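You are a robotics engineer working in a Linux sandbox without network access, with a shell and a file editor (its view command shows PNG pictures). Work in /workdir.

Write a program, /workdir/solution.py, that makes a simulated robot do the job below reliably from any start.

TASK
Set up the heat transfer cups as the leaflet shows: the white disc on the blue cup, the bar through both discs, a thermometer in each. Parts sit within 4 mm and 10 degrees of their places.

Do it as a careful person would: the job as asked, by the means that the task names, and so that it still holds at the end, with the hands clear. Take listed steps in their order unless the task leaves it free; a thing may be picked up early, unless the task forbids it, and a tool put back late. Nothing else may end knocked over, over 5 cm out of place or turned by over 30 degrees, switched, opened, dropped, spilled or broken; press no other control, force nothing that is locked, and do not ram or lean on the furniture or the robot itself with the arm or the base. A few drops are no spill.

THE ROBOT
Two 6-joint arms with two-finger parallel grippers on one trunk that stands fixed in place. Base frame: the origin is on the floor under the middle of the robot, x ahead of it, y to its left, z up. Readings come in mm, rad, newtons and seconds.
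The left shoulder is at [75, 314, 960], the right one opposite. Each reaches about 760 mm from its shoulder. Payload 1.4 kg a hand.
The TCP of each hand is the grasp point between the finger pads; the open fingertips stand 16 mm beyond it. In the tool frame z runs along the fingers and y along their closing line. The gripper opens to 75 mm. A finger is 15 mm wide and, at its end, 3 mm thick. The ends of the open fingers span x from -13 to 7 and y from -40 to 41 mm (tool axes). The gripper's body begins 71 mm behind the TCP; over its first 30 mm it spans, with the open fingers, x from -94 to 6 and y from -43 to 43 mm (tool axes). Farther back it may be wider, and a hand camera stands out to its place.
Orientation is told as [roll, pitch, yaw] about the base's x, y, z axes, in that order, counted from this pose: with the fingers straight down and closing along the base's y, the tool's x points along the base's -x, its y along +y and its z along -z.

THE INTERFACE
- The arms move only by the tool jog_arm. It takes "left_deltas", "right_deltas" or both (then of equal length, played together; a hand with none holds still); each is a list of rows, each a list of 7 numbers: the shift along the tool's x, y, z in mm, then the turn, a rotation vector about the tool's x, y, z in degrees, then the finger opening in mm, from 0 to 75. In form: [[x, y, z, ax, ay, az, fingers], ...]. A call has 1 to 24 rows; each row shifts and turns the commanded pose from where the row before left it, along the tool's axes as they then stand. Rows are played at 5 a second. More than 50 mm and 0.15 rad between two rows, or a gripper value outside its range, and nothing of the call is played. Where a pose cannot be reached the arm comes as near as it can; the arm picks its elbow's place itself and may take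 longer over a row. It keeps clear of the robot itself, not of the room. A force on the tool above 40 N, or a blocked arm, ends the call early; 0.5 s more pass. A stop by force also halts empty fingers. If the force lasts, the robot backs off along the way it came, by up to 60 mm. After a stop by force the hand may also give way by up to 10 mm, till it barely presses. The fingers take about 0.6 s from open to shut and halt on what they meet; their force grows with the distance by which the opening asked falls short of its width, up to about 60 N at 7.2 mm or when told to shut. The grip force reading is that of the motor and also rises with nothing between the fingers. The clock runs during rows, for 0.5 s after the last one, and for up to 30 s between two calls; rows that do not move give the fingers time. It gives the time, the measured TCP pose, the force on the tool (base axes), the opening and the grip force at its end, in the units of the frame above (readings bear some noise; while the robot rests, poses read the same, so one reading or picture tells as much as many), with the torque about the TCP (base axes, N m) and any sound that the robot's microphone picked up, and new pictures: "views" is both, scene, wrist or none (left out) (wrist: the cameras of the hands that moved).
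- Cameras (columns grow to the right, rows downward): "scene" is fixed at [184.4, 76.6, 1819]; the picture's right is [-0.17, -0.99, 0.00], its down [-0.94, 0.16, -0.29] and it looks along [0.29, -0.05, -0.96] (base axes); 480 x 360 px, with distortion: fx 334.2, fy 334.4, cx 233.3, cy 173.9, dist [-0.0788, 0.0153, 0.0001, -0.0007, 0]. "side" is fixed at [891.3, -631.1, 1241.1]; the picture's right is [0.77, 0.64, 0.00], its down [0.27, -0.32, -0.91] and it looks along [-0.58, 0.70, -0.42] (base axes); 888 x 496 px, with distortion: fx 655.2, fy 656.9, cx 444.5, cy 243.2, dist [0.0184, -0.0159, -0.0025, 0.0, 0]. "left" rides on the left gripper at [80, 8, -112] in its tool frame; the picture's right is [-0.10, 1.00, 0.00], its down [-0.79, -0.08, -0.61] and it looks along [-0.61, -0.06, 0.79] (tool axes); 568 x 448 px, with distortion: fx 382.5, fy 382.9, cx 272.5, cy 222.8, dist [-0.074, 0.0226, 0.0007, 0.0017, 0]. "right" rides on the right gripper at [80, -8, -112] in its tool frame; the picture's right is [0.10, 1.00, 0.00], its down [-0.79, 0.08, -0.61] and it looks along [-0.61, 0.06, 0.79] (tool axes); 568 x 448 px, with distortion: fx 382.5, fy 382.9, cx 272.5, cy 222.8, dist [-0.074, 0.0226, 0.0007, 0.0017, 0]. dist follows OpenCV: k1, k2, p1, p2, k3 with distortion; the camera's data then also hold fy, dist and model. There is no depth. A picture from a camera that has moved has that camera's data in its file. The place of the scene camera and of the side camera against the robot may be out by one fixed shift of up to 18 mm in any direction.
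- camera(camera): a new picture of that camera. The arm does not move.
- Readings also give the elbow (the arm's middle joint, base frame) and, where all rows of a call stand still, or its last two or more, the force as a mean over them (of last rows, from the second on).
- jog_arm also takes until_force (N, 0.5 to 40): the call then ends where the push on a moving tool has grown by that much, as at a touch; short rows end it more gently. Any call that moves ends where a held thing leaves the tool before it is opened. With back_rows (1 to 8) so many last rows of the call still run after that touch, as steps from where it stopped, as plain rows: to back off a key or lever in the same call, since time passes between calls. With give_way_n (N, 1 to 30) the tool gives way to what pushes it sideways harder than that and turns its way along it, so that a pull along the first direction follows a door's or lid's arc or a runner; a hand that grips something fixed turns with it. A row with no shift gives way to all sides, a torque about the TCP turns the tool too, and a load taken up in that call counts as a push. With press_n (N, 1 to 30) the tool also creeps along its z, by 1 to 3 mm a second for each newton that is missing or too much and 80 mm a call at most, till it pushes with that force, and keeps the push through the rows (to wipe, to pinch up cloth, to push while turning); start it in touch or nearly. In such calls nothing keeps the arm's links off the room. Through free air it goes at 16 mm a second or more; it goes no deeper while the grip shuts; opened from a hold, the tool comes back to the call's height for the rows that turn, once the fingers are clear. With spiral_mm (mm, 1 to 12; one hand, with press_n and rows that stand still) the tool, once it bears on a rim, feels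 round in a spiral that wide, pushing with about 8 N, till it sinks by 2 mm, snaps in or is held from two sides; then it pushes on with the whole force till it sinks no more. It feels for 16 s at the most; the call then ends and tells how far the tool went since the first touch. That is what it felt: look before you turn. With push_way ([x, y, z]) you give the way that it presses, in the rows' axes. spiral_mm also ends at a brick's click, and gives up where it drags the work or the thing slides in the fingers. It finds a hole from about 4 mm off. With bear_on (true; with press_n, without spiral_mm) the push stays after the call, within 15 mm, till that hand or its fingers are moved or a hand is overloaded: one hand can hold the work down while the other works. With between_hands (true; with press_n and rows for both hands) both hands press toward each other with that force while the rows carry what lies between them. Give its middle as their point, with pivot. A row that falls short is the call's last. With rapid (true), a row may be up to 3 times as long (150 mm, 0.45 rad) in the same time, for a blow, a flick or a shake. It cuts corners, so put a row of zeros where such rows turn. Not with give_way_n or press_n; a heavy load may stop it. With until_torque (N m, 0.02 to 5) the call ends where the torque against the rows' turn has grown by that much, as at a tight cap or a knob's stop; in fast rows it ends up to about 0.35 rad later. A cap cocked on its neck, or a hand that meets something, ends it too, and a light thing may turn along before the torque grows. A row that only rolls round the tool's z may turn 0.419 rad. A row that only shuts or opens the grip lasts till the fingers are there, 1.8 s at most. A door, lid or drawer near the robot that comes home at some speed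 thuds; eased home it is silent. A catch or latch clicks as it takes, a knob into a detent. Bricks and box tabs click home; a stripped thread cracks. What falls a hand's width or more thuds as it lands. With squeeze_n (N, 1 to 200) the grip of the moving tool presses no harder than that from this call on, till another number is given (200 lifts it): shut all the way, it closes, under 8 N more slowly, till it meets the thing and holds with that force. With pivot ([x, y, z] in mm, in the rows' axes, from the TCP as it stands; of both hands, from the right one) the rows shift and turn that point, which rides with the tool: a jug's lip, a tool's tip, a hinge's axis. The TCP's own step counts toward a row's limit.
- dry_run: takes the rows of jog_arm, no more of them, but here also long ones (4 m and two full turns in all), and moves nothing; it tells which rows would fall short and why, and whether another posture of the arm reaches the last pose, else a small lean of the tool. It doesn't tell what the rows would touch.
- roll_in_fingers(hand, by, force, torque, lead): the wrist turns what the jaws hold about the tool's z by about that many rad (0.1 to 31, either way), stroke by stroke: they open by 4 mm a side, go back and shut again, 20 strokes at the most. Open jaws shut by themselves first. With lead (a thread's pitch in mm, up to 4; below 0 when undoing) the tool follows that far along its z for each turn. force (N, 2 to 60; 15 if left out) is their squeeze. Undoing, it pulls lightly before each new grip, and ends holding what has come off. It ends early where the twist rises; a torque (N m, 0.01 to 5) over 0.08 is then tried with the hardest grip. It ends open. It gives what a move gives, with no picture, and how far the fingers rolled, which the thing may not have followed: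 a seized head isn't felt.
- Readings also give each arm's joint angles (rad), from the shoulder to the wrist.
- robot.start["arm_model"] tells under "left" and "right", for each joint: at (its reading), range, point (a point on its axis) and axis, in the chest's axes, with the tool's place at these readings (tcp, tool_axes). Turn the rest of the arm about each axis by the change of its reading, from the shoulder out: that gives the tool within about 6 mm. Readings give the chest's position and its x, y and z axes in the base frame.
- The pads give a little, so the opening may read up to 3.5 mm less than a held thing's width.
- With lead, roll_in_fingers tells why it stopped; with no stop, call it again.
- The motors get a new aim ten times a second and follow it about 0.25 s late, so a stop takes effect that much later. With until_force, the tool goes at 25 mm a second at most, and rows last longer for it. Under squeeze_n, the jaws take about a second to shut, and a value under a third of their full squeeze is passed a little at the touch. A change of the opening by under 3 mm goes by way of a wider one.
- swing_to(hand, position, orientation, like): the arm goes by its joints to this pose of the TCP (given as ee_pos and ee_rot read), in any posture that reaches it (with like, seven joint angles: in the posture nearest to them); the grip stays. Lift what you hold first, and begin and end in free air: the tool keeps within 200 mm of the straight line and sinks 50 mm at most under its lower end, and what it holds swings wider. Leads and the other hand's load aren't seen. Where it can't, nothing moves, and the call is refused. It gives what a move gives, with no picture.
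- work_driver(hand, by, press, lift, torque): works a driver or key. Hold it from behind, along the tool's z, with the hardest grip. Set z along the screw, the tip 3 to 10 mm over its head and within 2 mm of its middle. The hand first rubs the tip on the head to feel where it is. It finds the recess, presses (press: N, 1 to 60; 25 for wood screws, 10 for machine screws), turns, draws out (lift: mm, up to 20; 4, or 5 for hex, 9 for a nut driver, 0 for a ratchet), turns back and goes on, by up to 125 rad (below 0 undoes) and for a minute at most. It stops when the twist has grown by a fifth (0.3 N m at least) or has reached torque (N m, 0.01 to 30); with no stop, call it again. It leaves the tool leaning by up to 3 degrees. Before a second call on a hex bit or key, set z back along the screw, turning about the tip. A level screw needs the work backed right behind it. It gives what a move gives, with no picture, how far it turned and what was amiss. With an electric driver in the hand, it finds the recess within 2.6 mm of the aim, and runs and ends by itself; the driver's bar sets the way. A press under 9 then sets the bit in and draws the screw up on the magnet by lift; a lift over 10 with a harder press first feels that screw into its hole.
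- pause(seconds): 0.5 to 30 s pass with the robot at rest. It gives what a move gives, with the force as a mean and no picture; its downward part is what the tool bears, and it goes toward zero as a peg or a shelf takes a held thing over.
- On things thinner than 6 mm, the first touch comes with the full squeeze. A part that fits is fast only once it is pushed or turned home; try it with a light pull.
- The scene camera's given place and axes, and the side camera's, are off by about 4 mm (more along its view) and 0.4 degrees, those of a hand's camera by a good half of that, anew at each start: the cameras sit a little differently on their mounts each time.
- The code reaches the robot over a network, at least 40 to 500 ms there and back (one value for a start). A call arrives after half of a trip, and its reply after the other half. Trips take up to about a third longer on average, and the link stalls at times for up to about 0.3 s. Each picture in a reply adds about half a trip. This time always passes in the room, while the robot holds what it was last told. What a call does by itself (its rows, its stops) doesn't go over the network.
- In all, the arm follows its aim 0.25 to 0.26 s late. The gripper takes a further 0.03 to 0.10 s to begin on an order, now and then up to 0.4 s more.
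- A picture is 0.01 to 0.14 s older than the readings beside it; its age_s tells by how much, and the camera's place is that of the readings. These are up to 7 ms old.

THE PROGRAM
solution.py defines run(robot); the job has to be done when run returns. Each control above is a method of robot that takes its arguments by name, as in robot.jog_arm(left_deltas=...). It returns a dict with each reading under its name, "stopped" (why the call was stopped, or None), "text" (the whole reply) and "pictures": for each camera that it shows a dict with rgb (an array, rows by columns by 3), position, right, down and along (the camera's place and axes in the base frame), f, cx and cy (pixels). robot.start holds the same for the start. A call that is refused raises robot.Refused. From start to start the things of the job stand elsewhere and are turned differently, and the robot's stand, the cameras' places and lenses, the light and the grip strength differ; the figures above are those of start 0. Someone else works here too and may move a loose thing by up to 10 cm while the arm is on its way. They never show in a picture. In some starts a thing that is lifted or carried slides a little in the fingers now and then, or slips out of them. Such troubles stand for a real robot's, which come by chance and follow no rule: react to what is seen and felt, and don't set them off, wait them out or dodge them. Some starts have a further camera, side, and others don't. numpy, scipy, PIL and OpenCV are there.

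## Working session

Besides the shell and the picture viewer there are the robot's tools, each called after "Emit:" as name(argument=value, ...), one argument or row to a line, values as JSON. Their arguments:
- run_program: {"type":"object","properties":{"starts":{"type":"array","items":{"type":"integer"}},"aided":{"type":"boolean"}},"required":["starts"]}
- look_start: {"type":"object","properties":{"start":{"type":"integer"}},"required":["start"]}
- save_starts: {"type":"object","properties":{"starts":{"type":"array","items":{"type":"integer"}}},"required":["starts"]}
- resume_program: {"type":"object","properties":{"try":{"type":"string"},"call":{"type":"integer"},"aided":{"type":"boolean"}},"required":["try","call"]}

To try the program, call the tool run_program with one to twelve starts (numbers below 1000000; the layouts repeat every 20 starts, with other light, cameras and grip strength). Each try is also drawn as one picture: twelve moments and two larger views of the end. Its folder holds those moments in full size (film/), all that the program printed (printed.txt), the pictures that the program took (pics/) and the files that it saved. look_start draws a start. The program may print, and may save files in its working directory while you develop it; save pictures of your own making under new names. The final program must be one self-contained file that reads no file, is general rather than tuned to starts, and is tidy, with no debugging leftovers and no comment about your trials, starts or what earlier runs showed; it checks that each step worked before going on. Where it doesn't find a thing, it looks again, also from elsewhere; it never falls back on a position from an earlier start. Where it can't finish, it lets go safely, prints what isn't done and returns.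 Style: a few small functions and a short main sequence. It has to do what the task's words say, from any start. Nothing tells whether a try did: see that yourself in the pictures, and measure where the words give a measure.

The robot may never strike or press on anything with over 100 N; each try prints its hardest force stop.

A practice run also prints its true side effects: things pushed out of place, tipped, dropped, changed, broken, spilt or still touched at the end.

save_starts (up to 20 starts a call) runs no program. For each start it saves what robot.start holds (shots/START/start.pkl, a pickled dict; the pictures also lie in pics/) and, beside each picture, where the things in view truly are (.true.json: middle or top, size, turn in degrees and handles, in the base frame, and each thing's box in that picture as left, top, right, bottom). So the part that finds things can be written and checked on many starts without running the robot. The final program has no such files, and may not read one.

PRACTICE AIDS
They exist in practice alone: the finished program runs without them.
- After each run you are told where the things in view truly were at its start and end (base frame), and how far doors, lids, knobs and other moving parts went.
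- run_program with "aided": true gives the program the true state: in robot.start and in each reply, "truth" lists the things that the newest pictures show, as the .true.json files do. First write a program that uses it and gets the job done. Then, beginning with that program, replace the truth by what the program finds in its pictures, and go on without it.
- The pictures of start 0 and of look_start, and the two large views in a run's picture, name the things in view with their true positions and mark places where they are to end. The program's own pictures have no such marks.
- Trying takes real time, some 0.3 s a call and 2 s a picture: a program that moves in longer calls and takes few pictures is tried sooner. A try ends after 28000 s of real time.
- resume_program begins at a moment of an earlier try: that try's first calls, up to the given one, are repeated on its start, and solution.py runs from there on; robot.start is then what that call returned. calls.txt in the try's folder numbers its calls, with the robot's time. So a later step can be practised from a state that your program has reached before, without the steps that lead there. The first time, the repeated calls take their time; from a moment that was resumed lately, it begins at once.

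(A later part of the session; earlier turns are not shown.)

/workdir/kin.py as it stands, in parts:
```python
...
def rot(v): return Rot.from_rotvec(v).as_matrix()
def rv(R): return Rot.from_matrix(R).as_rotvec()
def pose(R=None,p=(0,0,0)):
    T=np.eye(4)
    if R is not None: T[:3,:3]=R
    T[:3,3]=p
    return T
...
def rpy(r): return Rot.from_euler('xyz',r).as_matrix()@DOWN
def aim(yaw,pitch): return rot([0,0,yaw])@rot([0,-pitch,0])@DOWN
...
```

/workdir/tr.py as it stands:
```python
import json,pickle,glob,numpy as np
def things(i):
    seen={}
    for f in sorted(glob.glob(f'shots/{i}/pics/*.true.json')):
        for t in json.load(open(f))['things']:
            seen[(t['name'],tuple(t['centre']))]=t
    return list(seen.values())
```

```bash
cd /workdir; cat > ex.py <<'E'
import numpy as np, pickle, os, sys, time
from kin import *
np.set_printoptions(precision=2,suppress=True,linewidth=170)
class Ex:
    def __init__(s,robot):
        s.r=robot; s.last=robot.start; s.log=[]
        s.cmd={h:s.meas(h) for h in('left','right')}; s.op={'left':75,'right':75}
        s.log.append(('start',robot.start,None))
    def meas(s,h): return pose(rpy(s.last[h+'_ee_rot']),s.last[h+'_ee_pos'])
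    def go(s,h,G,op=None,step=40,tag='',**kw):
        if op is not None: s.op[h]=op
        A=s.cmd[h]; w=rv(A[:3,:3].T@G[:3,:3]); d=G[:3,3]-A[:3,3]
        n=int(max(1,np.ceil(np.linalg.norm(d)/step),np.ceil(np.linalg.norm(w)/.12)))
        rows=[]
        for i in range(n):
            R=A[:3,:3]@rot(w*i/n); rows.append([*map(float,R.T@d/n),*map(float,np.degrees(w/n)),s.op[h]])
        for i in range(0,n,24):
            s.last=s.r.jog_arm(**{h+'_deltas':rows[i:i+24]},**kw)
        s.cmd[h]=G.copy(); M=s.meas(h)
        s.log.append((tag,s.last,{k:v.copy() for k,v in s.cmd.items()}))
        print(tag,h,'t',s.last['time'],'cmd',G[:3,3],'err',M[:3,3]-G[:3,3],np.degrees(rv(M[:3,:3]@G[:3,:3].T)),'F',s.last[h+'_contact_force'],s.last[h+'_opening'],s.last['stopped'] or '')
    def pic(s,c,tag=''):
        r=s.r.camera(camera=c); s.log.append((tag,r,{k:v.copy() for k,v in s.cmd.items()})); return r
    def save(s): pickle.dump(s.log,open('log.pkl','wb'))
E
cat > solution.py <<'E'
import sys,os
sys.path.insert(0,'/workdir')
from ex import *
def run(robot):
    print(os.getcwd(),os.cpu_count(),[a for a in dir(robot) if a[0]!='_'])
    e=Ex(robot)
    print(robot.start['truth'][:2])
    e.go('left',pose(aim(0,.6),(500,230,1050)),views='wrist')
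    print(e.last['text']); print(e.last.keys())
    e.go('left',pose(aim(0,.75),(560,330,1030)),views='wrist')
    e.go('left',pose(aim(0,.75),(560,230,1030)),views='wrist')
    e.go('left',pose(aim(0,.75),(560,130,1030)),views='wrist')
    e.go('left',pose(aim(0,.6),(570,100,960)),views='wrist')
    e.go('left',pose(aim(0,.6),(570,180,960)),views='both')
    r=e.pic('left'); print(r['text'],r.keys())
    print(robot.dry_run(left_deltas=[[0,0,300,0,0,0,75]])['text'])
    e.save()
E
```

```text
(no output)
```

Emit:
run_program(
  starts=[17],
  aided=true,
)

```text
start 17: the program ran to its end; ended at 8 s after 8 calls; force stops 0; side effects: none; picture: runs/003_start17/film.png
truly, at the start (base frame, mm): weighted cup holder middle [350.0, 44.0, 752.0], turned -15.0 degrees; small sleeve middle [407.0, 327.0, 770.0], turned 64.0 degrees; small white cup middle [514.0, 356.0, 777.0], turned 0.0 degrees; small black disc middle [486.0, 541.0, 749.0], turned 143.0 degrees; small sleeve middle [447.0, 440.0, 770.0], turned 11.0 degrees; small blue cup middle [557.0, 239.0, 777.0], turned -29.0 degrees; small white disc middle [623.0, -83.0, 749.0], turned -131.0 degrees; small wrapped bar middle [548.0, 57.0, 812.0], turned -78.0 degrees; short thermometer middle [592.0, -213.0, 848.0], turned -75.0 degrees; short thermometer middle [653.0, -195.0, 848.0], turned -75.0 degrees; bar stand middle [548.0, 57.0, 755.0], turned -78.0 degrees; heat transfer leaflet middle [745.0, 223.0, 873.0], turned -90.0 degrees; drilled block middle [621.0, -203.0, 762.0], turned -75.0 degrees
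truly, at the end (base frame, mm): weighted cup holder middle [350.0, 44.0, 752.0], turned -15.0 degrees; small sleeve middle [407.0, 327.0, 770.0], turned 64.0 degrees; small white cup middle [514.0, 356.0, 777.0], turned 0.0 degrees; small black disc middle [486.0, 541.0, 749.0], turned 143.0 degrees; small sleeve middle [447.0, 440.0, 770.0], turned 11.0 degrees; small blue cup middle [557.0, 239.0, 777.0], turned -29.0 degrees; small white disc middle [623.0, -83.0, 749.0], turned -131.0 degrees; small wrapped bar middle [548.0, 57.0, 812.0], turned -78.0 degrees; short thermometer middle [592.0, -213.0, 848.0], turned -75.0 degrees; short thermometer middle [653.0, -195.0, 848.0], turned -75.0 degrees; heat transfer leaflet middle [745.0, 223.0, 873.0], turned -90.0 degrees; bar stand middle [548.0, 57.0, 755.0], turned -78.0 degrees; drilled block middle [621.0, -203.0, 762.0], turned -75.0 degrees
/workdir/runs/003_start17 2 ['Refused', 'start']
[{'name': 'weighted cup holder', 'centre': [350.0, 44.0, 752.0], 'size': [220.0, 96.0, 24.0], 'yaw': -15.0, 'tilt': 0, 'foot_top_z': [740.0, 764.0]}, {'name': 'small sleeve', 'centre': [407.0, 327.0, 770.0], 'size': [60.0, 60.0, 60.0], 'yaw': 64.0, 'tilt': 0, 'foot_top_z': [740.0, 800.0]}]
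 left t 1.6 cmd [ 500.  230. 1050.] err [-15.9  -2.3  -2.5] [-0.78  2.57  0.02] F [-3.5, 0.7, -1.0] 75.0 
time: 1.6
left_ee_pos: [484.1, 227.7, 1047.5]
left_ee_rot: [-0.016, -0.555, 0.009]
left_contact_force: [-3.5, 0.7, -1.0]
left_moment: [-0.03, 0.1, -0.02]
left_opening: 75.0
left_gripper_force: 0.1
left_joint angles: [0.185, 0.298, 0.0, 1.26, 1.033, 1.658, 0.166]
left_elbow: [156.0, 281.9, 1211.9]
right_ee_pos: [263.1, -64.1, 998.6]
right_ee_rot: [0.011, 0.007, 0.012]
right_contact_force: [0.1, -0.7, -0.5]
right_moment: [0.0, 0.02, -0.06]
right_opening: 75.0
right_gripper_force: 0.0
right_joint angles: [0.757, 0.269, 0.0, 1.447, 1.424, 1.559, 0.745]
right_elbow: [125.8, -238.2, 1213.9]
left joints allow a turn about the tool's z of: [2.269, -1.92]
chest position: [-0.1, -0.0, 960.1]
chest axes: [[1.0, 0.0, 0.0], [0.0, 1.0, 0.0], [0.0, 0.0, 1.0]]
dict_keys(['stopped', 'text', 'time', 'left_ee_pos', 'left_ee_rot', 'left_contact_force', 'left_moment', 'left_opening', 'left_gripper_force', 'left_joint angles', 'left_elbow', 'right_ee_pos', 'right_ee_rot', 'right_contact_force', 'right_moment', 'right_opening', 'right_gripper_force', 'right_joint angles', 'right_elbow', "left joints allow a turn about the tool's z of", 'chest position', 'chest axes', 'truth', 'pictures'])
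 left t 2.8 cmd [ 560.  330. 1030.] err [-8.   2.6  6.2] [0.28 1.04 2.1 ] F [-0.3, 0.1, 0.7] 75.0 
 left t 4.0 cmd [ 560.  230. 1030.] err [-5.  -1.4  0.5] [-0.12  0.58 -2.12] F [-2.5, 0.1, -2.1] 75.0 
 left t 5.2 cmd [ 560.  130. 1030.] err [ 1.  -1.9  7.2] [-0.72 -1.14 -2.05] F [-3.3, 0.2, -1.3] 75.0 
 left t 6.2 cmd [570. 100. 960.] err [ 2.5  5.4 -0.5] [ 0.56 -0.8  -0.18] F [-3.4, 2.2, -3.8] 75.0 
 left t 7.2 cmd [570. 180. 960.] err [-2.1  5.1 -9.6] [1.07 2.08 2.33] F [3.1, 0.5, 0.8] 75.0 
taken dict_keys(['stopped', 'text', 'taken', 'truth', 'pictures'])
left hand would fall short: row 1 (row 1: the arm is stretched; short by 107.0 mm and 0.0 rad; no clear posture reaches the last pose from here)
```

```bash
cd /workdir; ls runs/003_start17 runs/003_start17/pics; cat runs/003_start17/calls.txt | cut -c1-200; cat > mont.py <<'E'
import sys,cv2,numpy as np
def mont(ims,out='v/a.png',cols=3,scale=1):
    ims=[cv2.imread(i) if isinstance(i,str) else i for i in ims]
    if scale!=1: ims=[cv2.resize(i,None,fx=scale,fy=scale,interpolation=cv2.INTER_CUBIC if scale>1 else cv2.INTER_AREA) for i in ims]
    h=max(i.shape[0] for i in ims); w=max(i.shape[1] for i in ims); cols=min(cols,len(ims)); rows=-(-len(ims)//cols)
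    M=np.zeros((rows*h,cols*w,3),np.uint8)
    for k,i in enumerate(ims): M[k//cols*h:k//cols*h+i.shape[0],k%cols*w:k%cols*w+i.shape[1]]=i
    cv2.imwrite(out,M)
if __name__=='__main__': mont(sys.argv[3:],cols=int(sys.argv[1]),scale=float(sys.argv[2]))
E
python3 mont.py 3 1 $(ls runs/003_start17/pics/*left.png | sed -n 2,7p)
```

```text
runs/003_start17:
calls.txt
film
film.png
log.pkl
pics
printed.txt
solution.py

runs/003_start17/pics:
000_left.json
000_left.png
000_right.json
000_right.png
000_scene.json
000_scene.png
000_side.json
000_side.png
001_left.json
001_left.png
002_left.json
002_left.png
003_left.json
003_left.png
004_left.json
004_left.png
006_left.json
006_left.png
007_left.json
007_left.png
007_scene.json
007_scene.png
008_left.json
008_left.png
1 1.6 s jog_arm
2 2.8 s jog_arm
3 4.0 s jog_arm
4 5.2 s jog_arm
5 6.2 s jog_arm
6 7.2 s jog_arm
7 7.4 s camera
8 7.5 s dry_run
```

View /workdir/v/a.png

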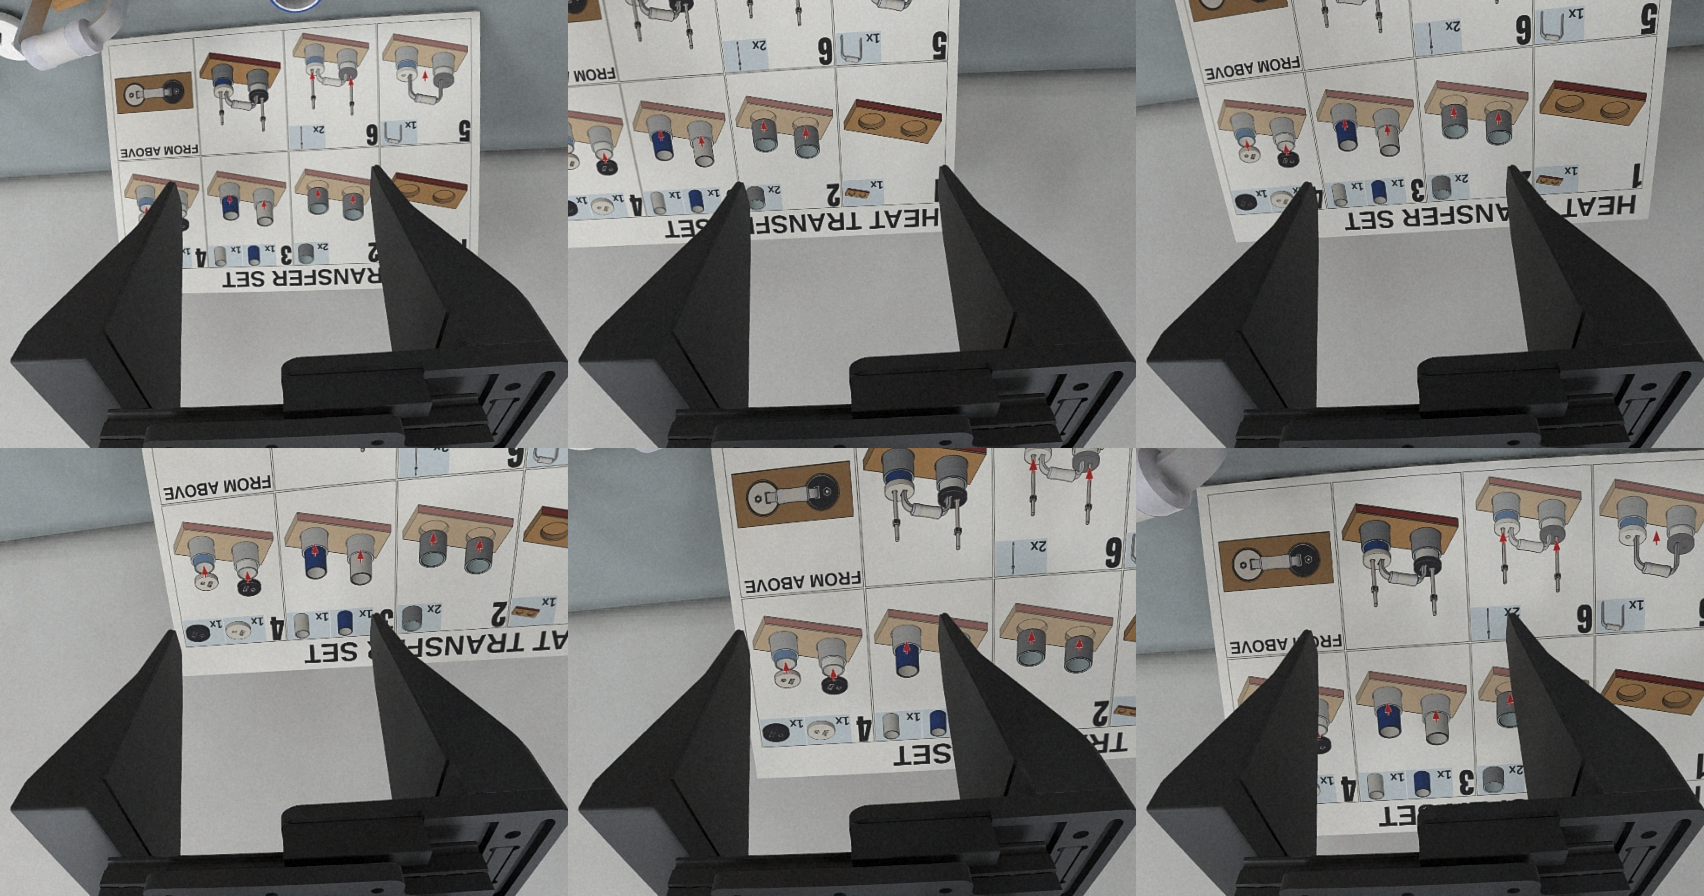

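```bash
cd /workdir; python3 -c "
import cv2,numpy as np
from mont import mont
a=cv2.imread('runs/003_start17/pics/007_left.png')[0:190,60:568][::-1,::-1]
b=cv2.imread('runs/003_start17/pics/004_left.png')[20:210,150:568][::-1,::-1]
mont([a,b],cols=1,scale=3)
"
```

```text
(no output)
```

View /workdir/v/a.png

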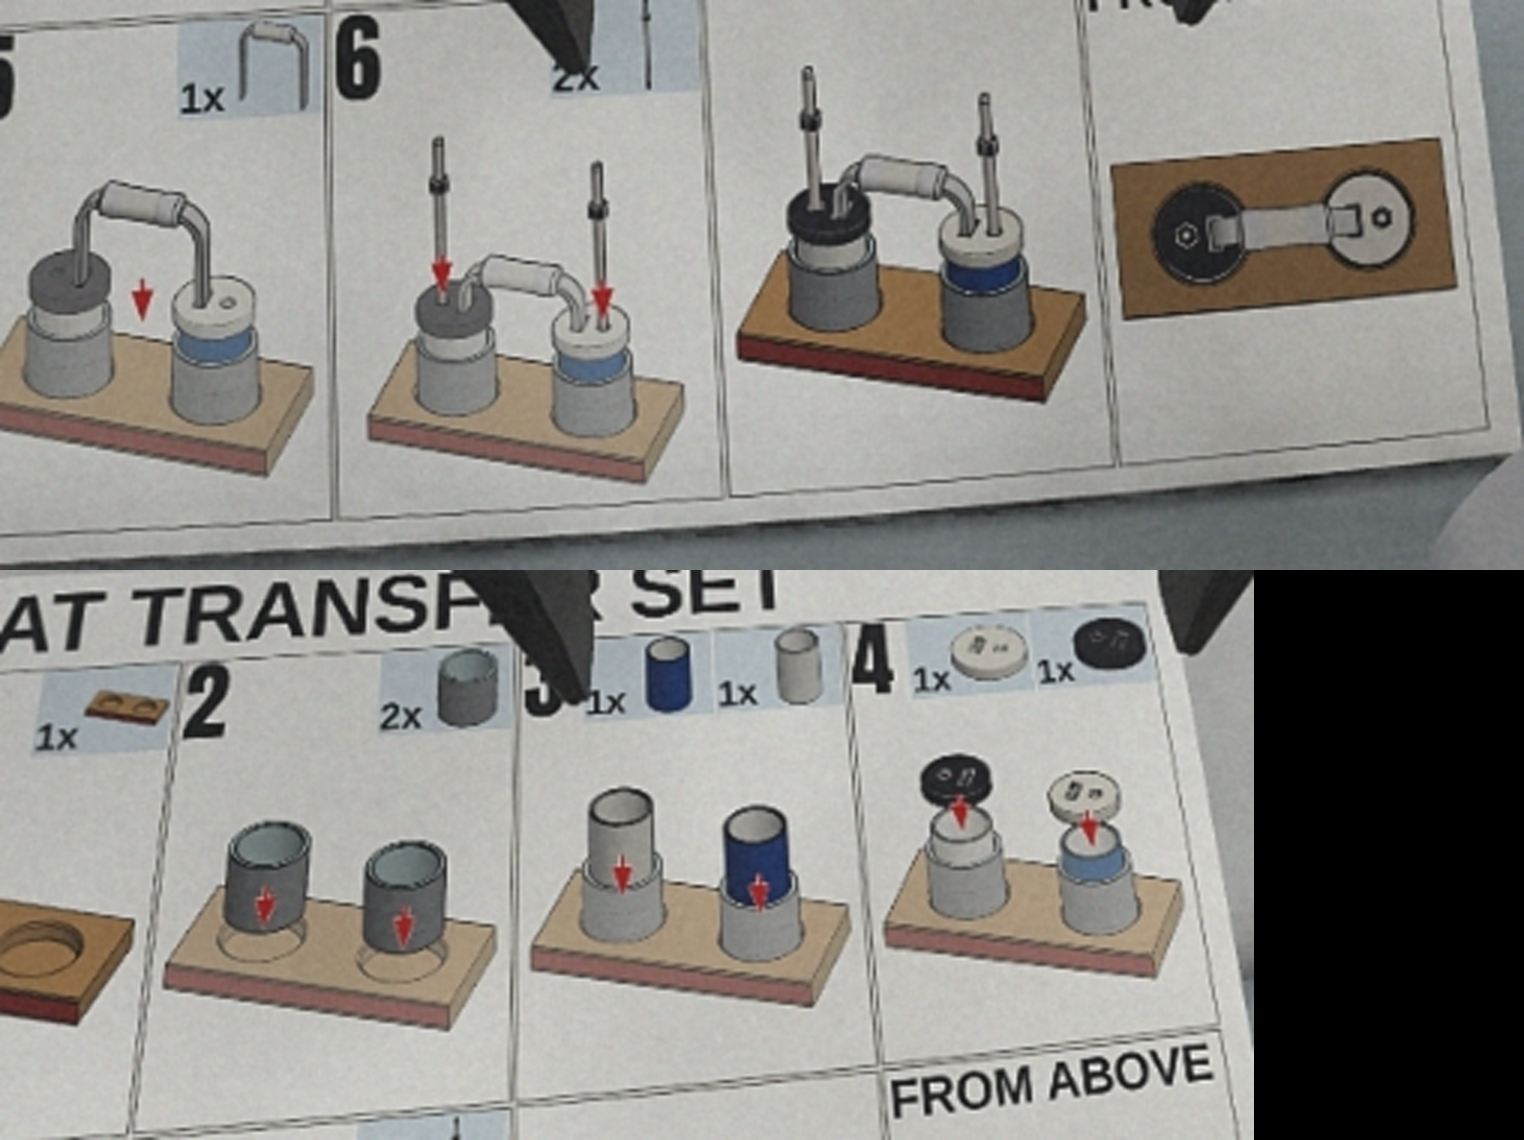

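```bash
cd /workdir; cat >> kin.py <<'E'
LIM=np.array([[-2.5,2.5],[-1.536,2.059],[.035,3.054],[-1.536,1.536],[-1.536,1.536],[-2.059,2.059]])
BASE={'left':np.array([60,300,960.]),'right':np.array([60,-300,960.])}
def ik(side,T):
    x,y,z=T[...,:3,0],T[...,:3,1],T[...,:3,2]
    w=T[...,:3,3]-44*x-166.3*z-BASE[side]
    a=np.arctan2(w[...,1],w[...,0]); c,s=np.cos(a),np.sin(a)
    zr,zn=z[...,0]*c+z[...,1]*s,z[...,1]*c-z[...,0]*s
    dip=np.arctan2(-z[...,2],zr); dip=np.where(dip<-1.5,dip+2*np.pi,dip)
    r=np.hypot(w[...,0],w[...,1])-20-74*np.cos(dip); h=w[...,2]+74*np.sin(dip)
    L=np.hypot(r,h); fore=np.hypot(245,60)
    k=(L**2-264**2-fore**2)/(2*264*fore)
    bend=np.where(k<1,np.arccos(np.clip(k,-1,1)),np.nan)
    q2=np.arctan2(r,h)-np.arctan2(fore*np.sin(bend),264+fore*np.cos(bend))
    q4=bend+np.arctan2(60,245)
    down=np.stack([-np.sin(dip)*c,-np.sin(dip)*s,-np.cos(dip)],-1)
    roll=np.arctan2(-(down*y).sum(-1),(down*x).sum(-1))
    return np.stack([a,q2,q4,dip+np.pi/2-q2-q4,np.arcsin(zn),roll],-1)
def joints(side,rd):
    q=np.array(rd[side+'_joint angles'])[[0,1,3,4,5,6]]; s=1 if side=='right' else -1
    return np.array([s*q[0],q[1],q[2],q[3],s*(np.pi/2-q[4]),s*q[5]])
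def ok(side,T,m=.1):
    q=ik(side,T); return np.all((q>LIM[:,0]+m)&(q<LIM[:,1]-m),-1)&(q[...,2]>.55)
E
python3 -c "
from kin import *
from tr import *
np.set_printoptions(precision=3,suppress=True,linewidth=150)
for tag,rd,c in pickle.load(open('runs/003_start17/log.pkl','rb'))[:4]:
  for h in('left','right'): print(ik(h,pose(rpy(rd[h+'_ee_rot']),rd[h+'_ee_pos']))-joints(h,rd))
def minp(h,p,zs):
    a=np.arctan2(p[1]-BASE[h][1],p[0]-60)
    for d in range(0,95,5):
        if all(ok(h,pose(aim(a,np.radians(d)),(p[0],p[1],z))) for z in zs): return str(d)
    return '-'
Z={'small sleeve':[790,850],'small blue cup':[805,850],'small white cup':[805,850],'small white disc':[758,800],'small black disc':[758,800],'small wrapped bar':[865,900],'short thermometer':[920,970]}
for i in range(20):
    s=''
    for t in sorted(things(i),key=lambda t:t['name']):
        if t['name'] in Z: s+=t['name'].replace('small ','').replace('short thermometer','th').replace('wrapped ','').replace('white ','w').replace('black ','k').replace('blue ','b')+' '+'/'.join(minp(h,t['centre'],Z[t['name']]) for h in BASE)+'  '
        if 'holder' in t['name']:
            for sg in(-1,1):
                y=np.radians(t['yaw']);p=np.array(t['centre'][:2])+sg*55*np.array([np.cos(y),np.sin(y)])
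                s+='|| '+('HOT' if sg>0 else 'COLD')+' '+' '.join('/'.join(minp(h,p,z) for h in BASE) for z in([800,830],[820,890],[930,1020]))+' '
    print(i,s)
"

```

```text
[ 0.     0.001 -0.001  0.001 -0.001 -0.002]
[-0.     0.    -0.001  0.     0.001 -0.   ]
[-0.    -0.     0.002 -0.    -0.001  0.001]
[ 0.     0.001 -0.001  0.     0.001  0.   ]
[-0.    -0.002  0.001 -0.002 -0.     0.   ]
[ 0.     0.001 -0.001  0.     0.001  0.   ]
[-0.001  0.001 -0.003  0.002  0.001 -0.   ]
[-0.     0.    -0.001  0.     0.001 -0.   ]
0 th -/65  th -/85  kdisc 0/-  bcup 55/30  sleeve 0/0  sleeve 0/60  wcup 15/-  wdisc 15/5  bar 60/55  || COLD 0/30 0/35 20/50 || HOT 15/30 20/35 35/50 
1 th 70/45  th 85/60  kdisc 0/20  bcup 10/0  sleeve 0/5  sleeve 0/-  wcup 0/55  wdisc -/50  bar 55/65  || COLD 0/35 0/35 15/50 || HOT 15/35 20/40 35/50 
2 th 65/10  th 75/15  kdisc 10/-  bcup -/20  sleeve 0/35  sleeve 0/-  wcup 0/60  wdisc -/0  bar 50/25  || COLD 10/25 10/25 25/40 || HOT 20/50 25/50 40/65 
3 th 85/0  th -/5  kdisc 40/35  bcup 35/0  sleeve 0/40  sleeve 0/-  wcup 5/45  wdisc -/35  bar 65/10  || COLD 15/5 20/10 35/25 || HOT 0/0 0/5 15/20 
4 th -/20  th -/30  kdisc 0/45  bcup 30/0  sleeve 25/35  sleeve 0/-  wcup 0/20  wdisc 30/0  bar 75/15  || COLD 0/10 0/15 20/30 || HOT 0/0 0/0 15/15 
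5 th 65/5  th 70/10  kdisc 0/70  bcup 25/50  sleeve 20/-  sleeve 5/-  wcup 0/-  wdisc 45/0  bar 70/35  || COLD 5/10 10/10 25/25 || HOT 0/30 0/30 20/45 
6 th 60/5  th 75/15  kdisc 0/25  bcup -/20  sleeve 20/40  sleeve 0/-  wcup 0/70  wdisc 20/0  bar 45/15  || COLD 0/0 0/0 10/15 || HOT 0/0 0/5 20/20 
7 th -/10  th -/25  kdisc 0/15  bcup 60/0  sleeve 25/50  sleeve 0/55  wcup 10/70  wdisc -/50  bar 80/25  || COLD 25/10 30/15 45/30 || HOT 0/0 5/5 20/20 
8 th -/20  th -/35  kdisc 0/5  bcup 50/20  sleeve 0/25  sleeve 0/55  wcup 10/30  wdisc -/15  bar 30/10  || COLD 0/- 0/- 20/- || HOT 0/65 0/70 15/80 
9 th 80/10  th 85/20  kdisc 25/-  bcup 45/70  sleeve 35/-  sleeve 0/55  wcup 0/-  wdisc 30/5  bar 55/45  || COLD 15/20 20/25 35/40 || HOT 0/20 0/20 15/35 
10 th -/20  th -/35  kdisc 50/-  bcup -/20  sleeve 15/0  sleeve 0/45  wcup 10/55  wdisc 55/0  bar 50/10  || COLD 0/10 5/15 20/30 || HOT 25/20 30/25 40/40 
11 th 75/10  th -/20  kdisc 10/-  bcup 15/0  sleeve 0/50  sleeve 0/-  wcup 15/70  wdisc 35/0  bar 50/25  || COLD 5/5 5/10 25/25 || HOT 0/25 0/25 15/40 
12 th 70/10  th 80/20  kdisc 0/70  bcup 55/25  sleeve 0/50  sleeve 20/-  wcup 5/35  wdisc 15/0  bar 40/10  || COLD 0/0 5/0 20/20 || HOT 0/15 0/15 15/30 
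13 th 75/10  th -/20  kdisc 10/-  bcup 40/0  sleeve 0/60  sleeve 0/55  wcup 35/55  wdisc 0/15  bar 40/10  || COLD 5/40 10/45 25/55 || HOT 15/25 20/25 35/40 
14 th 60/10  th 80/20  kdisc 0/-  bcup 35/0  sleeve 30/-  sleeve 0/60  wcup 0/-  wdisc 0/0  bar 35/15  || COLD 0/5 0/10 10/25 || HOT 0/30 0/30 15/45 
15 th 70/20  th -/30  kdisc 25/-  bcup 60/0  sleeve 0/25  sleeve 0/-  wcup 0/-  wdisc 35/0  bar 35/5  || COLD 15/40 20/45 35/55 || HOT 0/45 0/50 20/60 
16 th -/15  th -/30  kdisc 20/-  bcup 40/0  sleeve 25/0  sleeve 0/50  wcup 0/35  wdisc 35/20  bar 70/5  || COLD 0/0 5/0 20/20 || HOT 0/0 0/0 15/10 
17 th 80/30  th -/45  kdisc 5/-  bcup 10/70  sleeve 0/65  sleeve 0/-  wcup 0/-  wdisc 50/30  bar 25/35  || COLD 0/0 0/0 10/15 || HOT 0/5 0/5 20/25 
18 th 80/10  th -/25  kdisc 10/-  bcup 20/0  sleeve 5/55  sleeve 0/30  wcup 0/35  wdisc 15/25  bar 50/15  || COLD 0/10 0/15 15/30 || HOT 0/0 0/0 15/15 
19 th -/20  th -/30  kdisc 5/-  bcup 45/30  sleeve 0/-  sleeve 5/50  wcup 30/-  wdisc 25/0  bar 45/0  || COLD 0/0 0/0 20/15 || HOT 10/15 15/15 30/30 
```

```bash
cd /workdir; cat >> ex.py <<'E'
def view(P,yaw,pitch,tool=(25,0,70)):
    R=aim(np.radians(yaw),np.radians(pitch)); return pose(R,np.array(P)-R@np.array(tool))
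E
cat > solution.py <<'E'
import sys,os
sys.path.insert(0,'/workdir')
from ex import *
def run(robot):
    e=Ex(robot)
    def via(h,G,z=1020,**k):
        A=e.cmd[h].copy(); A[2,3]=max(z,A[2,3]) if z else A[2,3]
        if z: e.go(h,A); B=G.copy(); B[2,3]=max(z,B[2,3]); e.go(h,B)
        print('ok',ok(h,G)); e.go(h,G,views='wrist',**k)
    via('right',pose(aim(0,0),(250,-450,1020)),z=0)
    via('left',view((520,33,759),-30,10,(15,0,55)),z=930)
    via('left',view((520,33,759),-60,25,(5,0,45)),z=0)
    via('left',view((372,40,764),-30,0,(10,0,130)),z=930)
    via('left',view((354,-12,764),-40,-10,(30,0,60)),z=0)
    via('left',view((375,219,800),-30,-10,(20,0,60)),z=930)
    via('left',view((375,219,780),-30,20,(15,0,80)),z=0)
    via('left',view((534,194,790),-10,10,(15,0,55)),z=930)
    via('left',view((539,445,759),10,15,(15,0,55)),z=930)
    via('left',pose(aim(0,0),(250,450,1020)),z=950)
    via('right',view((354,-152,800),20,-15,(25,0,55)),z=950)
    via('right',view((548,-147,810),30,25,(0,0,120)),z=960)
    via('right',view((548,-147,780),20,20,(10,0,90)),z=0)
    via('right',view((450,-150,900),0,20,(0,0,0)),z=0)
    via('right',view((505,-302,880),30,30,(0,0,150)),z=0)
    via('right',view((505,-302,880),50,40,(0,0,100)),z=0)
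    via('right',view((505,-302,800),50,30,(0,0,100)),z=0)
    e.go('right',e.cmd['right'],op=30,views='wrist')
    e.go('right',e.cmd['right'],op=0,views='both')
    e.save()
E
```

```text
(no output)
```

Emit:
run_program(
  starts=[18],
)

```text
start 18: the program ran to its end; ended at 61 s after 35 calls; force stops 0; side effects: none; picture: runs/004_start18/film.png
truly, at the start (base frame, mm): weighted cup holder middle [372.0, 40.0, 752.0], turned -109.0 degrees; small sleeve middle [534.0, 194.0, 770.0], turned -177.0 degrees; small white cup middle [375.0, 219.0, 777.0], turned -141.0 degrees; small black disc middle [539.0, 445.0, 749.0], turned -106.0 degrees; small sleeve middle [244.0, 250.0, 770.0], turned 71.0 degrees; small blue cup middle [354.0, -152.0, 777.0], turned 95.0 degrees; small white disc middle [520.0, 33.0, 749.0], turned 178.0 degrees; small wrapped bar middle [548.0, -147.0, 812.0], turned -81.0 degrees; short thermometer middle [505.0, -302.0, 848.0], turned -113.0 degrees; short thermometer middle [565.0, -325.0, 848.0], turned -113.0 degrees; green and blue rung middle [245.0, -590.0, 753.0], turned -176.0 degrees; thumb nut middle [385.0, -590.0, 749.0], turned -90.0 degrees; green and blue rung middle [245.0, -665.0, 753.0], turned -4.0 degrees; red and yellow rung middle [400.0, -665.0, 753.0], turned 3.0 degrees; drilled block middle [535.0, -311.0, 762.0], turned -113.0 degrees; red and yellow rung middle [245.0, -740.0, 753.0], turned 6.0 degrees
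truly, at the end (base frame, mm): weighted cup holder middle [372.0, 40.0, 752.0], turned -109.0 degrees; small sleeve middle [534.0, 194.0, 770.0], turned -177.0 degrees; small white cup middle [375.0, 216.0, 777.0], turned -140.0 degrees; small black disc middle [539.0, 445.0, 749.0], turned -106.0 degrees; small sleeve middle [244.0, 250.0, 770.0], turned 71.0 degrees; small blue cup middle [354.0, -152.0, 777.0], turned 95.0 degrees; small white disc middle [520.0, 33.0, 749.0], turned 178.0 degrees; small wrapped bar middle [548.0, -147.0, 812.0], turned -81.0 degrees; short thermometer middle [505.0, -302.0, 848.0], turned -113.0 degrees; short thermometer middle [565.0, -325.0, 848.0], turned -113.0 degrees; drilled block middle [535.0, -311.0, 762.0], turned -113.0 degrees; thumb nut middle [385.0, -590.0, 749.0], turned -90.0 degrees; red and yellow rung middle [400.0, -665.0, 753.0], turned 3.0 degrees; green and blue rung middle [245.0, -590.0, 753.0], turned -176.0 degrees; green and blue rung middle [245.0, -665.0, 753.0], turned -4.0 degrees; bar stand middle [548.0, -147.0, 755.0], turned -81.0 degrees
3 -0.68  8.73] F [-0.6, -0.5, -0.4] 75.0 
 left t 25.6 cmd [539.14 193.09 930.  ] err [-92.34  34.71 -68.8 ] [-0.36  0.36  7.01] F [-4.2, 0.1, -0.1] 75.0 
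ok True
 left t 27.1 cmd [539.14 193.09 846.77] err [-99.54  36.91 -59.97] [0.32 2.99 7.71] F [0.6, -0.4, 0.1] 75.0 
 left t 28.9 cmd [539.14 193.09 930.  ] err [-92.24  35.81 -79.7 ] [-0.05  1.71  7.79] F [-0.4, 0.3, 0.2] 75.0 
 left t 31.2 cmd [539.25 445.04 930.  ] err [-139.55   33.16  -67.2 ] [0.79 3.63 9.59] F [-1.7, 0.3, -0.1] 75.0 
ok True
 left t 32.7 cmd [539.25 445.04 816.01] err [-139.95   35.26  -58.31] [0.38 3.93 8.93] F [-0.9, 0.5, 1.3] 75.0 
 left t 34.6 cmd [539.25 445.04 950.  ] err [-126.05   40.76  -79.6 ] [1.32 1.56 8.7 ] F [0.2, 0.1, -0.3] 75.0 
 left t 37.1 cmd [ 250.  450. 1020.] err [-112.2   -2.5  -54.8] [ 1.31  0.12 10.43] F [0.3, 0.6, 1.4] 75.0 
ok False
 left t 38.2 cmd [ 250.  450. 1020.] err [-116.6   -5.1  -54.5] [0.56 0.91 8.7 ] F [2.5, 1.1, 0.4] 75.0 
 right t 39.6 cmd [ 250. -450. 1020.] err [ 0.5 -1.  -5.2] [ 0.    0.57 -0.52] F [0.3, 0.3, -0.7] 75.0 
 right t 41.9 cmd [ 390.07 -138.87  950.  ] err [-32.67 -78.83  15.  ] [ 1.12 -4.69 -3.7 ] F [-2.2, -1.0, -0.9] 75.0 
ok True
 right t 43.4 cmd [ 390.07 -138.87  846.66] err [-33.37 -76.93  26.94] [ 0.41 -2.93 -4.29] F [0.4, 0.5, 0.4] 75.0 
 right t 45.1 cmd [ 390.07 -138.87  960.  ] err [-32.17 -76.33  -0.7 ] [ 0.9  -4.45 -4.3 ] F [0.4, 0.4, -1.5] 75.0 
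 right t 47.1 cmd [ 504.08 -172.36  960.  ] err [-46.58 -88.14  11.  ] [-0.47 -0.67 -6.56] F [3.6, -0.6, 1.3] 75.0 
ok True
 right t 48.4 cmd [ 504.08 -172.36  918.76] err [-42.58 -85.84  19.04] [ 0.44 -2.72 -5.16] F [1.1, 0.4, 0.4] 75.0 
ok True
 right t 49.9 cmd [ 527.9  -154.31  867.99] err [-44.3  -88.79  14.81] [ 0.96 -2.33 -2.52] F [-2.9, -0.2, -1.2] 75.0 
ok True
 right t 51.7 cmd [ 450. -150.  900.] err [-26.8 -79.8  13.2] [ 1.34 -4.68 -3.  ] F [2.8, -0.2, -0.3] 75.0 
ok True
 right t 54.0 cmd [ 440.05 -339.5  1009.9 ] err [-51.85 -85.4   11.  ] [-0.67 -4.97 -8.73] F [-1.8, 0.0, -0.3] 75.0 
ok True
 right t 55.8 cmd [ 463.68 -351.24  956.6 ] err [-56.78 -83.16  13.9 ] [-0.06 -2.42 -7.  ] F [-1.1, -0.6, -0.2] 75.0 
ok True
 right t 57.3 cmd [ 472.86 -340.3   886.6 ] err [-50.46 -76.1   18.8 ] [ 2.67 -4.21 -3.39] F [0.7, -0.7, 0.3] 75.0 
 right t 58.8 cmd [ 472.86 -340.3   886.6 ] err [-45.86 -82.1   18.1 ] [ 0.86 -4.89 -4.27] F [-0.4, -0.2, 0.7] 30.1 
 right t 60.3 cmd [ 472.86 -340.3   886.6 ] err [-45.96 -82.1   18.  ] [ 0.86 -4.89 -4.27] F [-0.6, 0.0, 1.0] 0.0
```

```bash
cd /workdir; python3 -c "
from ex import *
L=pickle.load(open('runs/004_start18/log.pkl','rb'))
def M(rd,h): return pose(rpy(rd[h+'_ee_rot']),rd[h+'_ee_pos'])
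prev=None
for (t0,r0,c0),(t1,r1,c1) in zip(L[1:],L[2:]):
    for h in c0:
        D=np.linalg.inv(c0[h])@c1[h]
        if np.abs(D-np.eye(4)).max()>1e-6 or r1 is L[-1][1] or r1 is L[-2][1]:
            G=M(r0,h)@D; m=M(r1,h)
            print(h[0],'move',(G[:3,3]-M(r0,h)[:3,3]).round(0),'err',(m[:3,3]-G[:3,3]).round(1),'dq',np.degrees(joints(h,r1)-ik(h,G)).round(1),'mv',np.degrees(ik(h,G)-joints(h,r0)).round(0))
"

```

```text
l move [ 228. -126.  -68.] err [-61.   36.5  22.1] dq [ 0.7  nan  nan  nan  0.7 -8.7] mv [-3. nan nan nan -1. 27.]
l move [  -3.   -0. -114.] err [-15.2   9.2  -6.3] dq [-0.   0.8  0.2  3.4  0.1  0.4] mv [ -0.  -4.  34. -30.   0.  -0.]
l move [-15.  14. -12.] err [ 3.2 -4.4 -5.9] dq [-0.7  1.3 -0.8 -1.   1.4 -2.1] mv [  2. -17.  32. -29. -11.  30.]
l move [ 11.  -6. 127.] err [ 6.7 -4.4 -3. ] dq [ 0.1 -1.7  3.9 -5.8 -0.9  2.1] mv [  0.  -4. -23.  27.  -0.   0.]
l move [-129.  -30.    3.] err [-5.8  5.2 15.9] dq [ 0.4 -2.2 -0.1  2.  -1.3  2. ] mv [-13.   3.  -5.  26.   9. -41.]
l move [ -1.  -0. -36.] err [-2.7  2.6 10.1] dq [ 0.1  0.1 -2.2  3.4  0.  -0.9] mv [-0.  0.  8. -8. -0. -0.]
l move [ 10. -71. -77.] err [ 10.2  -3.7 -13.5] dq [ 0.2 -0.7  3.2 -5.3  1.5 -1.3] mv [ -6.  31. -33.  12.  -3.   5.]
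l move [  0.   1. 112.] err [ -3.5   2.1 -93.6] dq [-0.2  nan  nan  nan -0.1  0.5] mv [ 0. nan nan nan -0. -0.]
l move [-21. 241.   2.] err [-1.7 -2.1  2.1] dq [ 0.3  2.3 -2.7  3.3 -1.  -0.7] mv [ 29. -38.  64. -26.   4.  18.]
l move [ -5.   1. -74.] err [-1.2  3.2 10.6] dq [ 0.2 -2.   0.3  1.6  0.2  1.4] mv [ -0.   8.   7. -15.  -0.  -0.]
l move [-40.  16.   7.] err [  0.9   1.5 -11.3] dq [-0.6  3.1  0.8 -3.5  1.3 -0.1] mv [  2. -36.  39. -33.  -2.   1.]
l move [ 5. -2. 70.] err [11.1 -2.6 -1.7] dq [ 0.3 -1.7  2.4 -5.5 -0.2  0.4] mv [ -0. -11. -10.  21.   0.  -0.]
l move [179.  -6.   2.] err [-8.3 -3.1 -4.6] dq [-0.4 -0.5  1.9 -0.5 -0.8  1.2] mv [  7.  46. -55.  19.   3. -13.]
l move [ -0.  -1. -83.] err [-6.7  2.7  8.8] dq [ 0.2 -0.3 -2.   4.9  0.1 -0.5] mv [ -0.   8.   8. -16.   0.  -0.]
l move [ 4. -0. 83.] err [  2.9  -0.9 -19.6] dq [-0.   0.8  3.3 -5.4  0.  -0.1] mv [  0.  -7. -10.  16.  -0.   0.]
l move [-34. 250.   0.] err [-13.2  -0.3  12.2] dq [ 0.2 -2.1  0.3  3.3  1.9 -1.3] mv [36. -4.  6. -7. -3. 16.]
l move [  -7.    1. -114.] err [6.9 1.1 8.7] dq [-0.2  0.1 -2.9  3.1 -0.3  0.4] mv [  1.  12.  11. -23.  -0.   1.]
l move [  9.  -0. 134.] err [  4.7   5.7 -21. ] dq [ 0.4  0.5  4.3 -7.3 -0.2  0.7] mv [ -1. -12. -15.  27.   0.  -1.]
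l move [-285.  -40.   77.] err [ 9.1  2.1 17.4] dq [-0.6  0.7 -4.6  3.1 -1.1 -2.2] mv [ 25. -46.  33.  27.   2.  35.]
r move [142. 310. -71.] err [-35.3 -76.6  21.6] dq [ -8.5 -23.5  32.2 -13.8  -2.   -5. ] mv [ 57.  49. -50.  16.   2.  37.]
r move [   9.    2. -103.] err [-9.2  0.2 11.6] dq [ 0.3 -0.9 -0.7  3.5  0.1  0.9] mv [ -0.   6.  14. -21.   0.  -0.]
r move [ -6.  -1. 113.] err [  7.    1.2 -27.5] dq [-0.2  0.   5.6 -7.2 -0.  -0.2] mv [  0.  -5. -19.  23.   0.   0.]
r move [111. -42.   8.] err [-11.3  -3.3   3.5] dq [ 0.3  0.7 -2.8  5.7 -1.9  1.9] mv [-12. -14.  17. -41.  10. -20.]
r move [  0.  -0. -41.] err [3.5 2.7 8. ] dq [-0.  -1.2  0.3 -1.1  1.1 -1.1] mv [-0.  1.  8. -9.  0. -0.]
r move [ 28.  16. -49.] err [-5.6 -1.  -5.6] dq [-0.4 -0.5  2.  -1.   1.7 -2.7] mv [ 3. 12. -6. -2. -6. 12.]
r move [-79.   7.  29.] err [18.5  6.   1.5] dq [ 0.5  2.1 -2.3 -2.1 -0.5  0.9] mv [  4. -18.  17.   1.  -8.  22.]
r move [ -29. -191.  104.] err [-6.3 -4.1  3.8] dq [ 0.3 -3.1  2.7 -2.8 -3.8  5.4] mv [-39.  -7. -14.  23.  32. -63.]
r move [ 26. -16. -51.] err [-7.3  6.6  0.6] dq [ 0.4  0.7 -1.8  4.8 -0.3 -1.9] mv [ -6.  10.   2.  -4.  17. -26.]
r move [ 13.   9. -70.] err [2.1 8.5 4.4] dq [-0.3  0.  -0.5  1.7  4.  -3.6] mv [  7.   6.   6. -12. -11.   6.]
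l move [0. 0. 0.] err [-0.1  0.   0. ] dq [0.1 0.  0.  0.1 0.  0. ] mv [-0. -0. -0.  0. -0. -0.]
r move [-0. -0.  0.] err [ 4.6 -6.  -0.7] dq [ 0.1  0.   0.  -1.8 -1.5  0.8] mv [ 0.  0. -0.  0.  0.  0.]
l move [0. 0. 0.] err [-0.1 -0.1 -0.1] dq [ 0.   0.   0.   0.1  0.  -0. ] mv [-0. -0. -0. -0. -0.  0.]
r move [-0. -0.  0.] err [-0.1  0.  -0.1] dq [-0.  -0.  -0.1  0.1  0.1 -0.1] mv [ 0.  0.  0. -0. -0.  0.]
```

```bash
cd /workdir; python3 -c "
from ex import *
from mont import *
L=pickle.load(open('runs/004_start18/log.pkl','rb'))
for t,r,c in L[1:]:
    x=[l for l in r['text'].split('\n') if not any(l.startswith(k) for k in('left','right','chest','time'))or 'short' in l]
    if x: print(r['time'],x)
ims=[p['rgb'][...,::-1] for t,r,c in L[1:] for k,p in r['pictures'].items() if k in('left','right')]
print(len(ims))
mont([ims[i] for i in(0,1,3,4,5,6,9,10,11,14,15,16)],cols=4,scale=.85)
"

```

```text
4.7 ['left hand out of reach, approached as far as the arm can: row 6 (row 6: joint 4 at its end (1 is at the shoulder); short by 39.0 mm and 0.07 rad)']
16.4 ['left hand out of reach, approached as far as the arm can: row 1 (row 1: joint 4 at its end (1 is at the shoulder); short by 18.0 mm and 0.0 rad)']
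41.9 ['right hand out of reach, approached as far as the arm can: row 7 (row 7: joint 4 at its end (1 is at the shoulder); short by 8.0 mm and 0.017 rad)']
45.1 ['right hand out of reach, approached as far as the arm can: row 3 (row 3: joint 4 at its end (1 is at the shoulder); short by 8.0 mm and 0.0 rad)']
19
```

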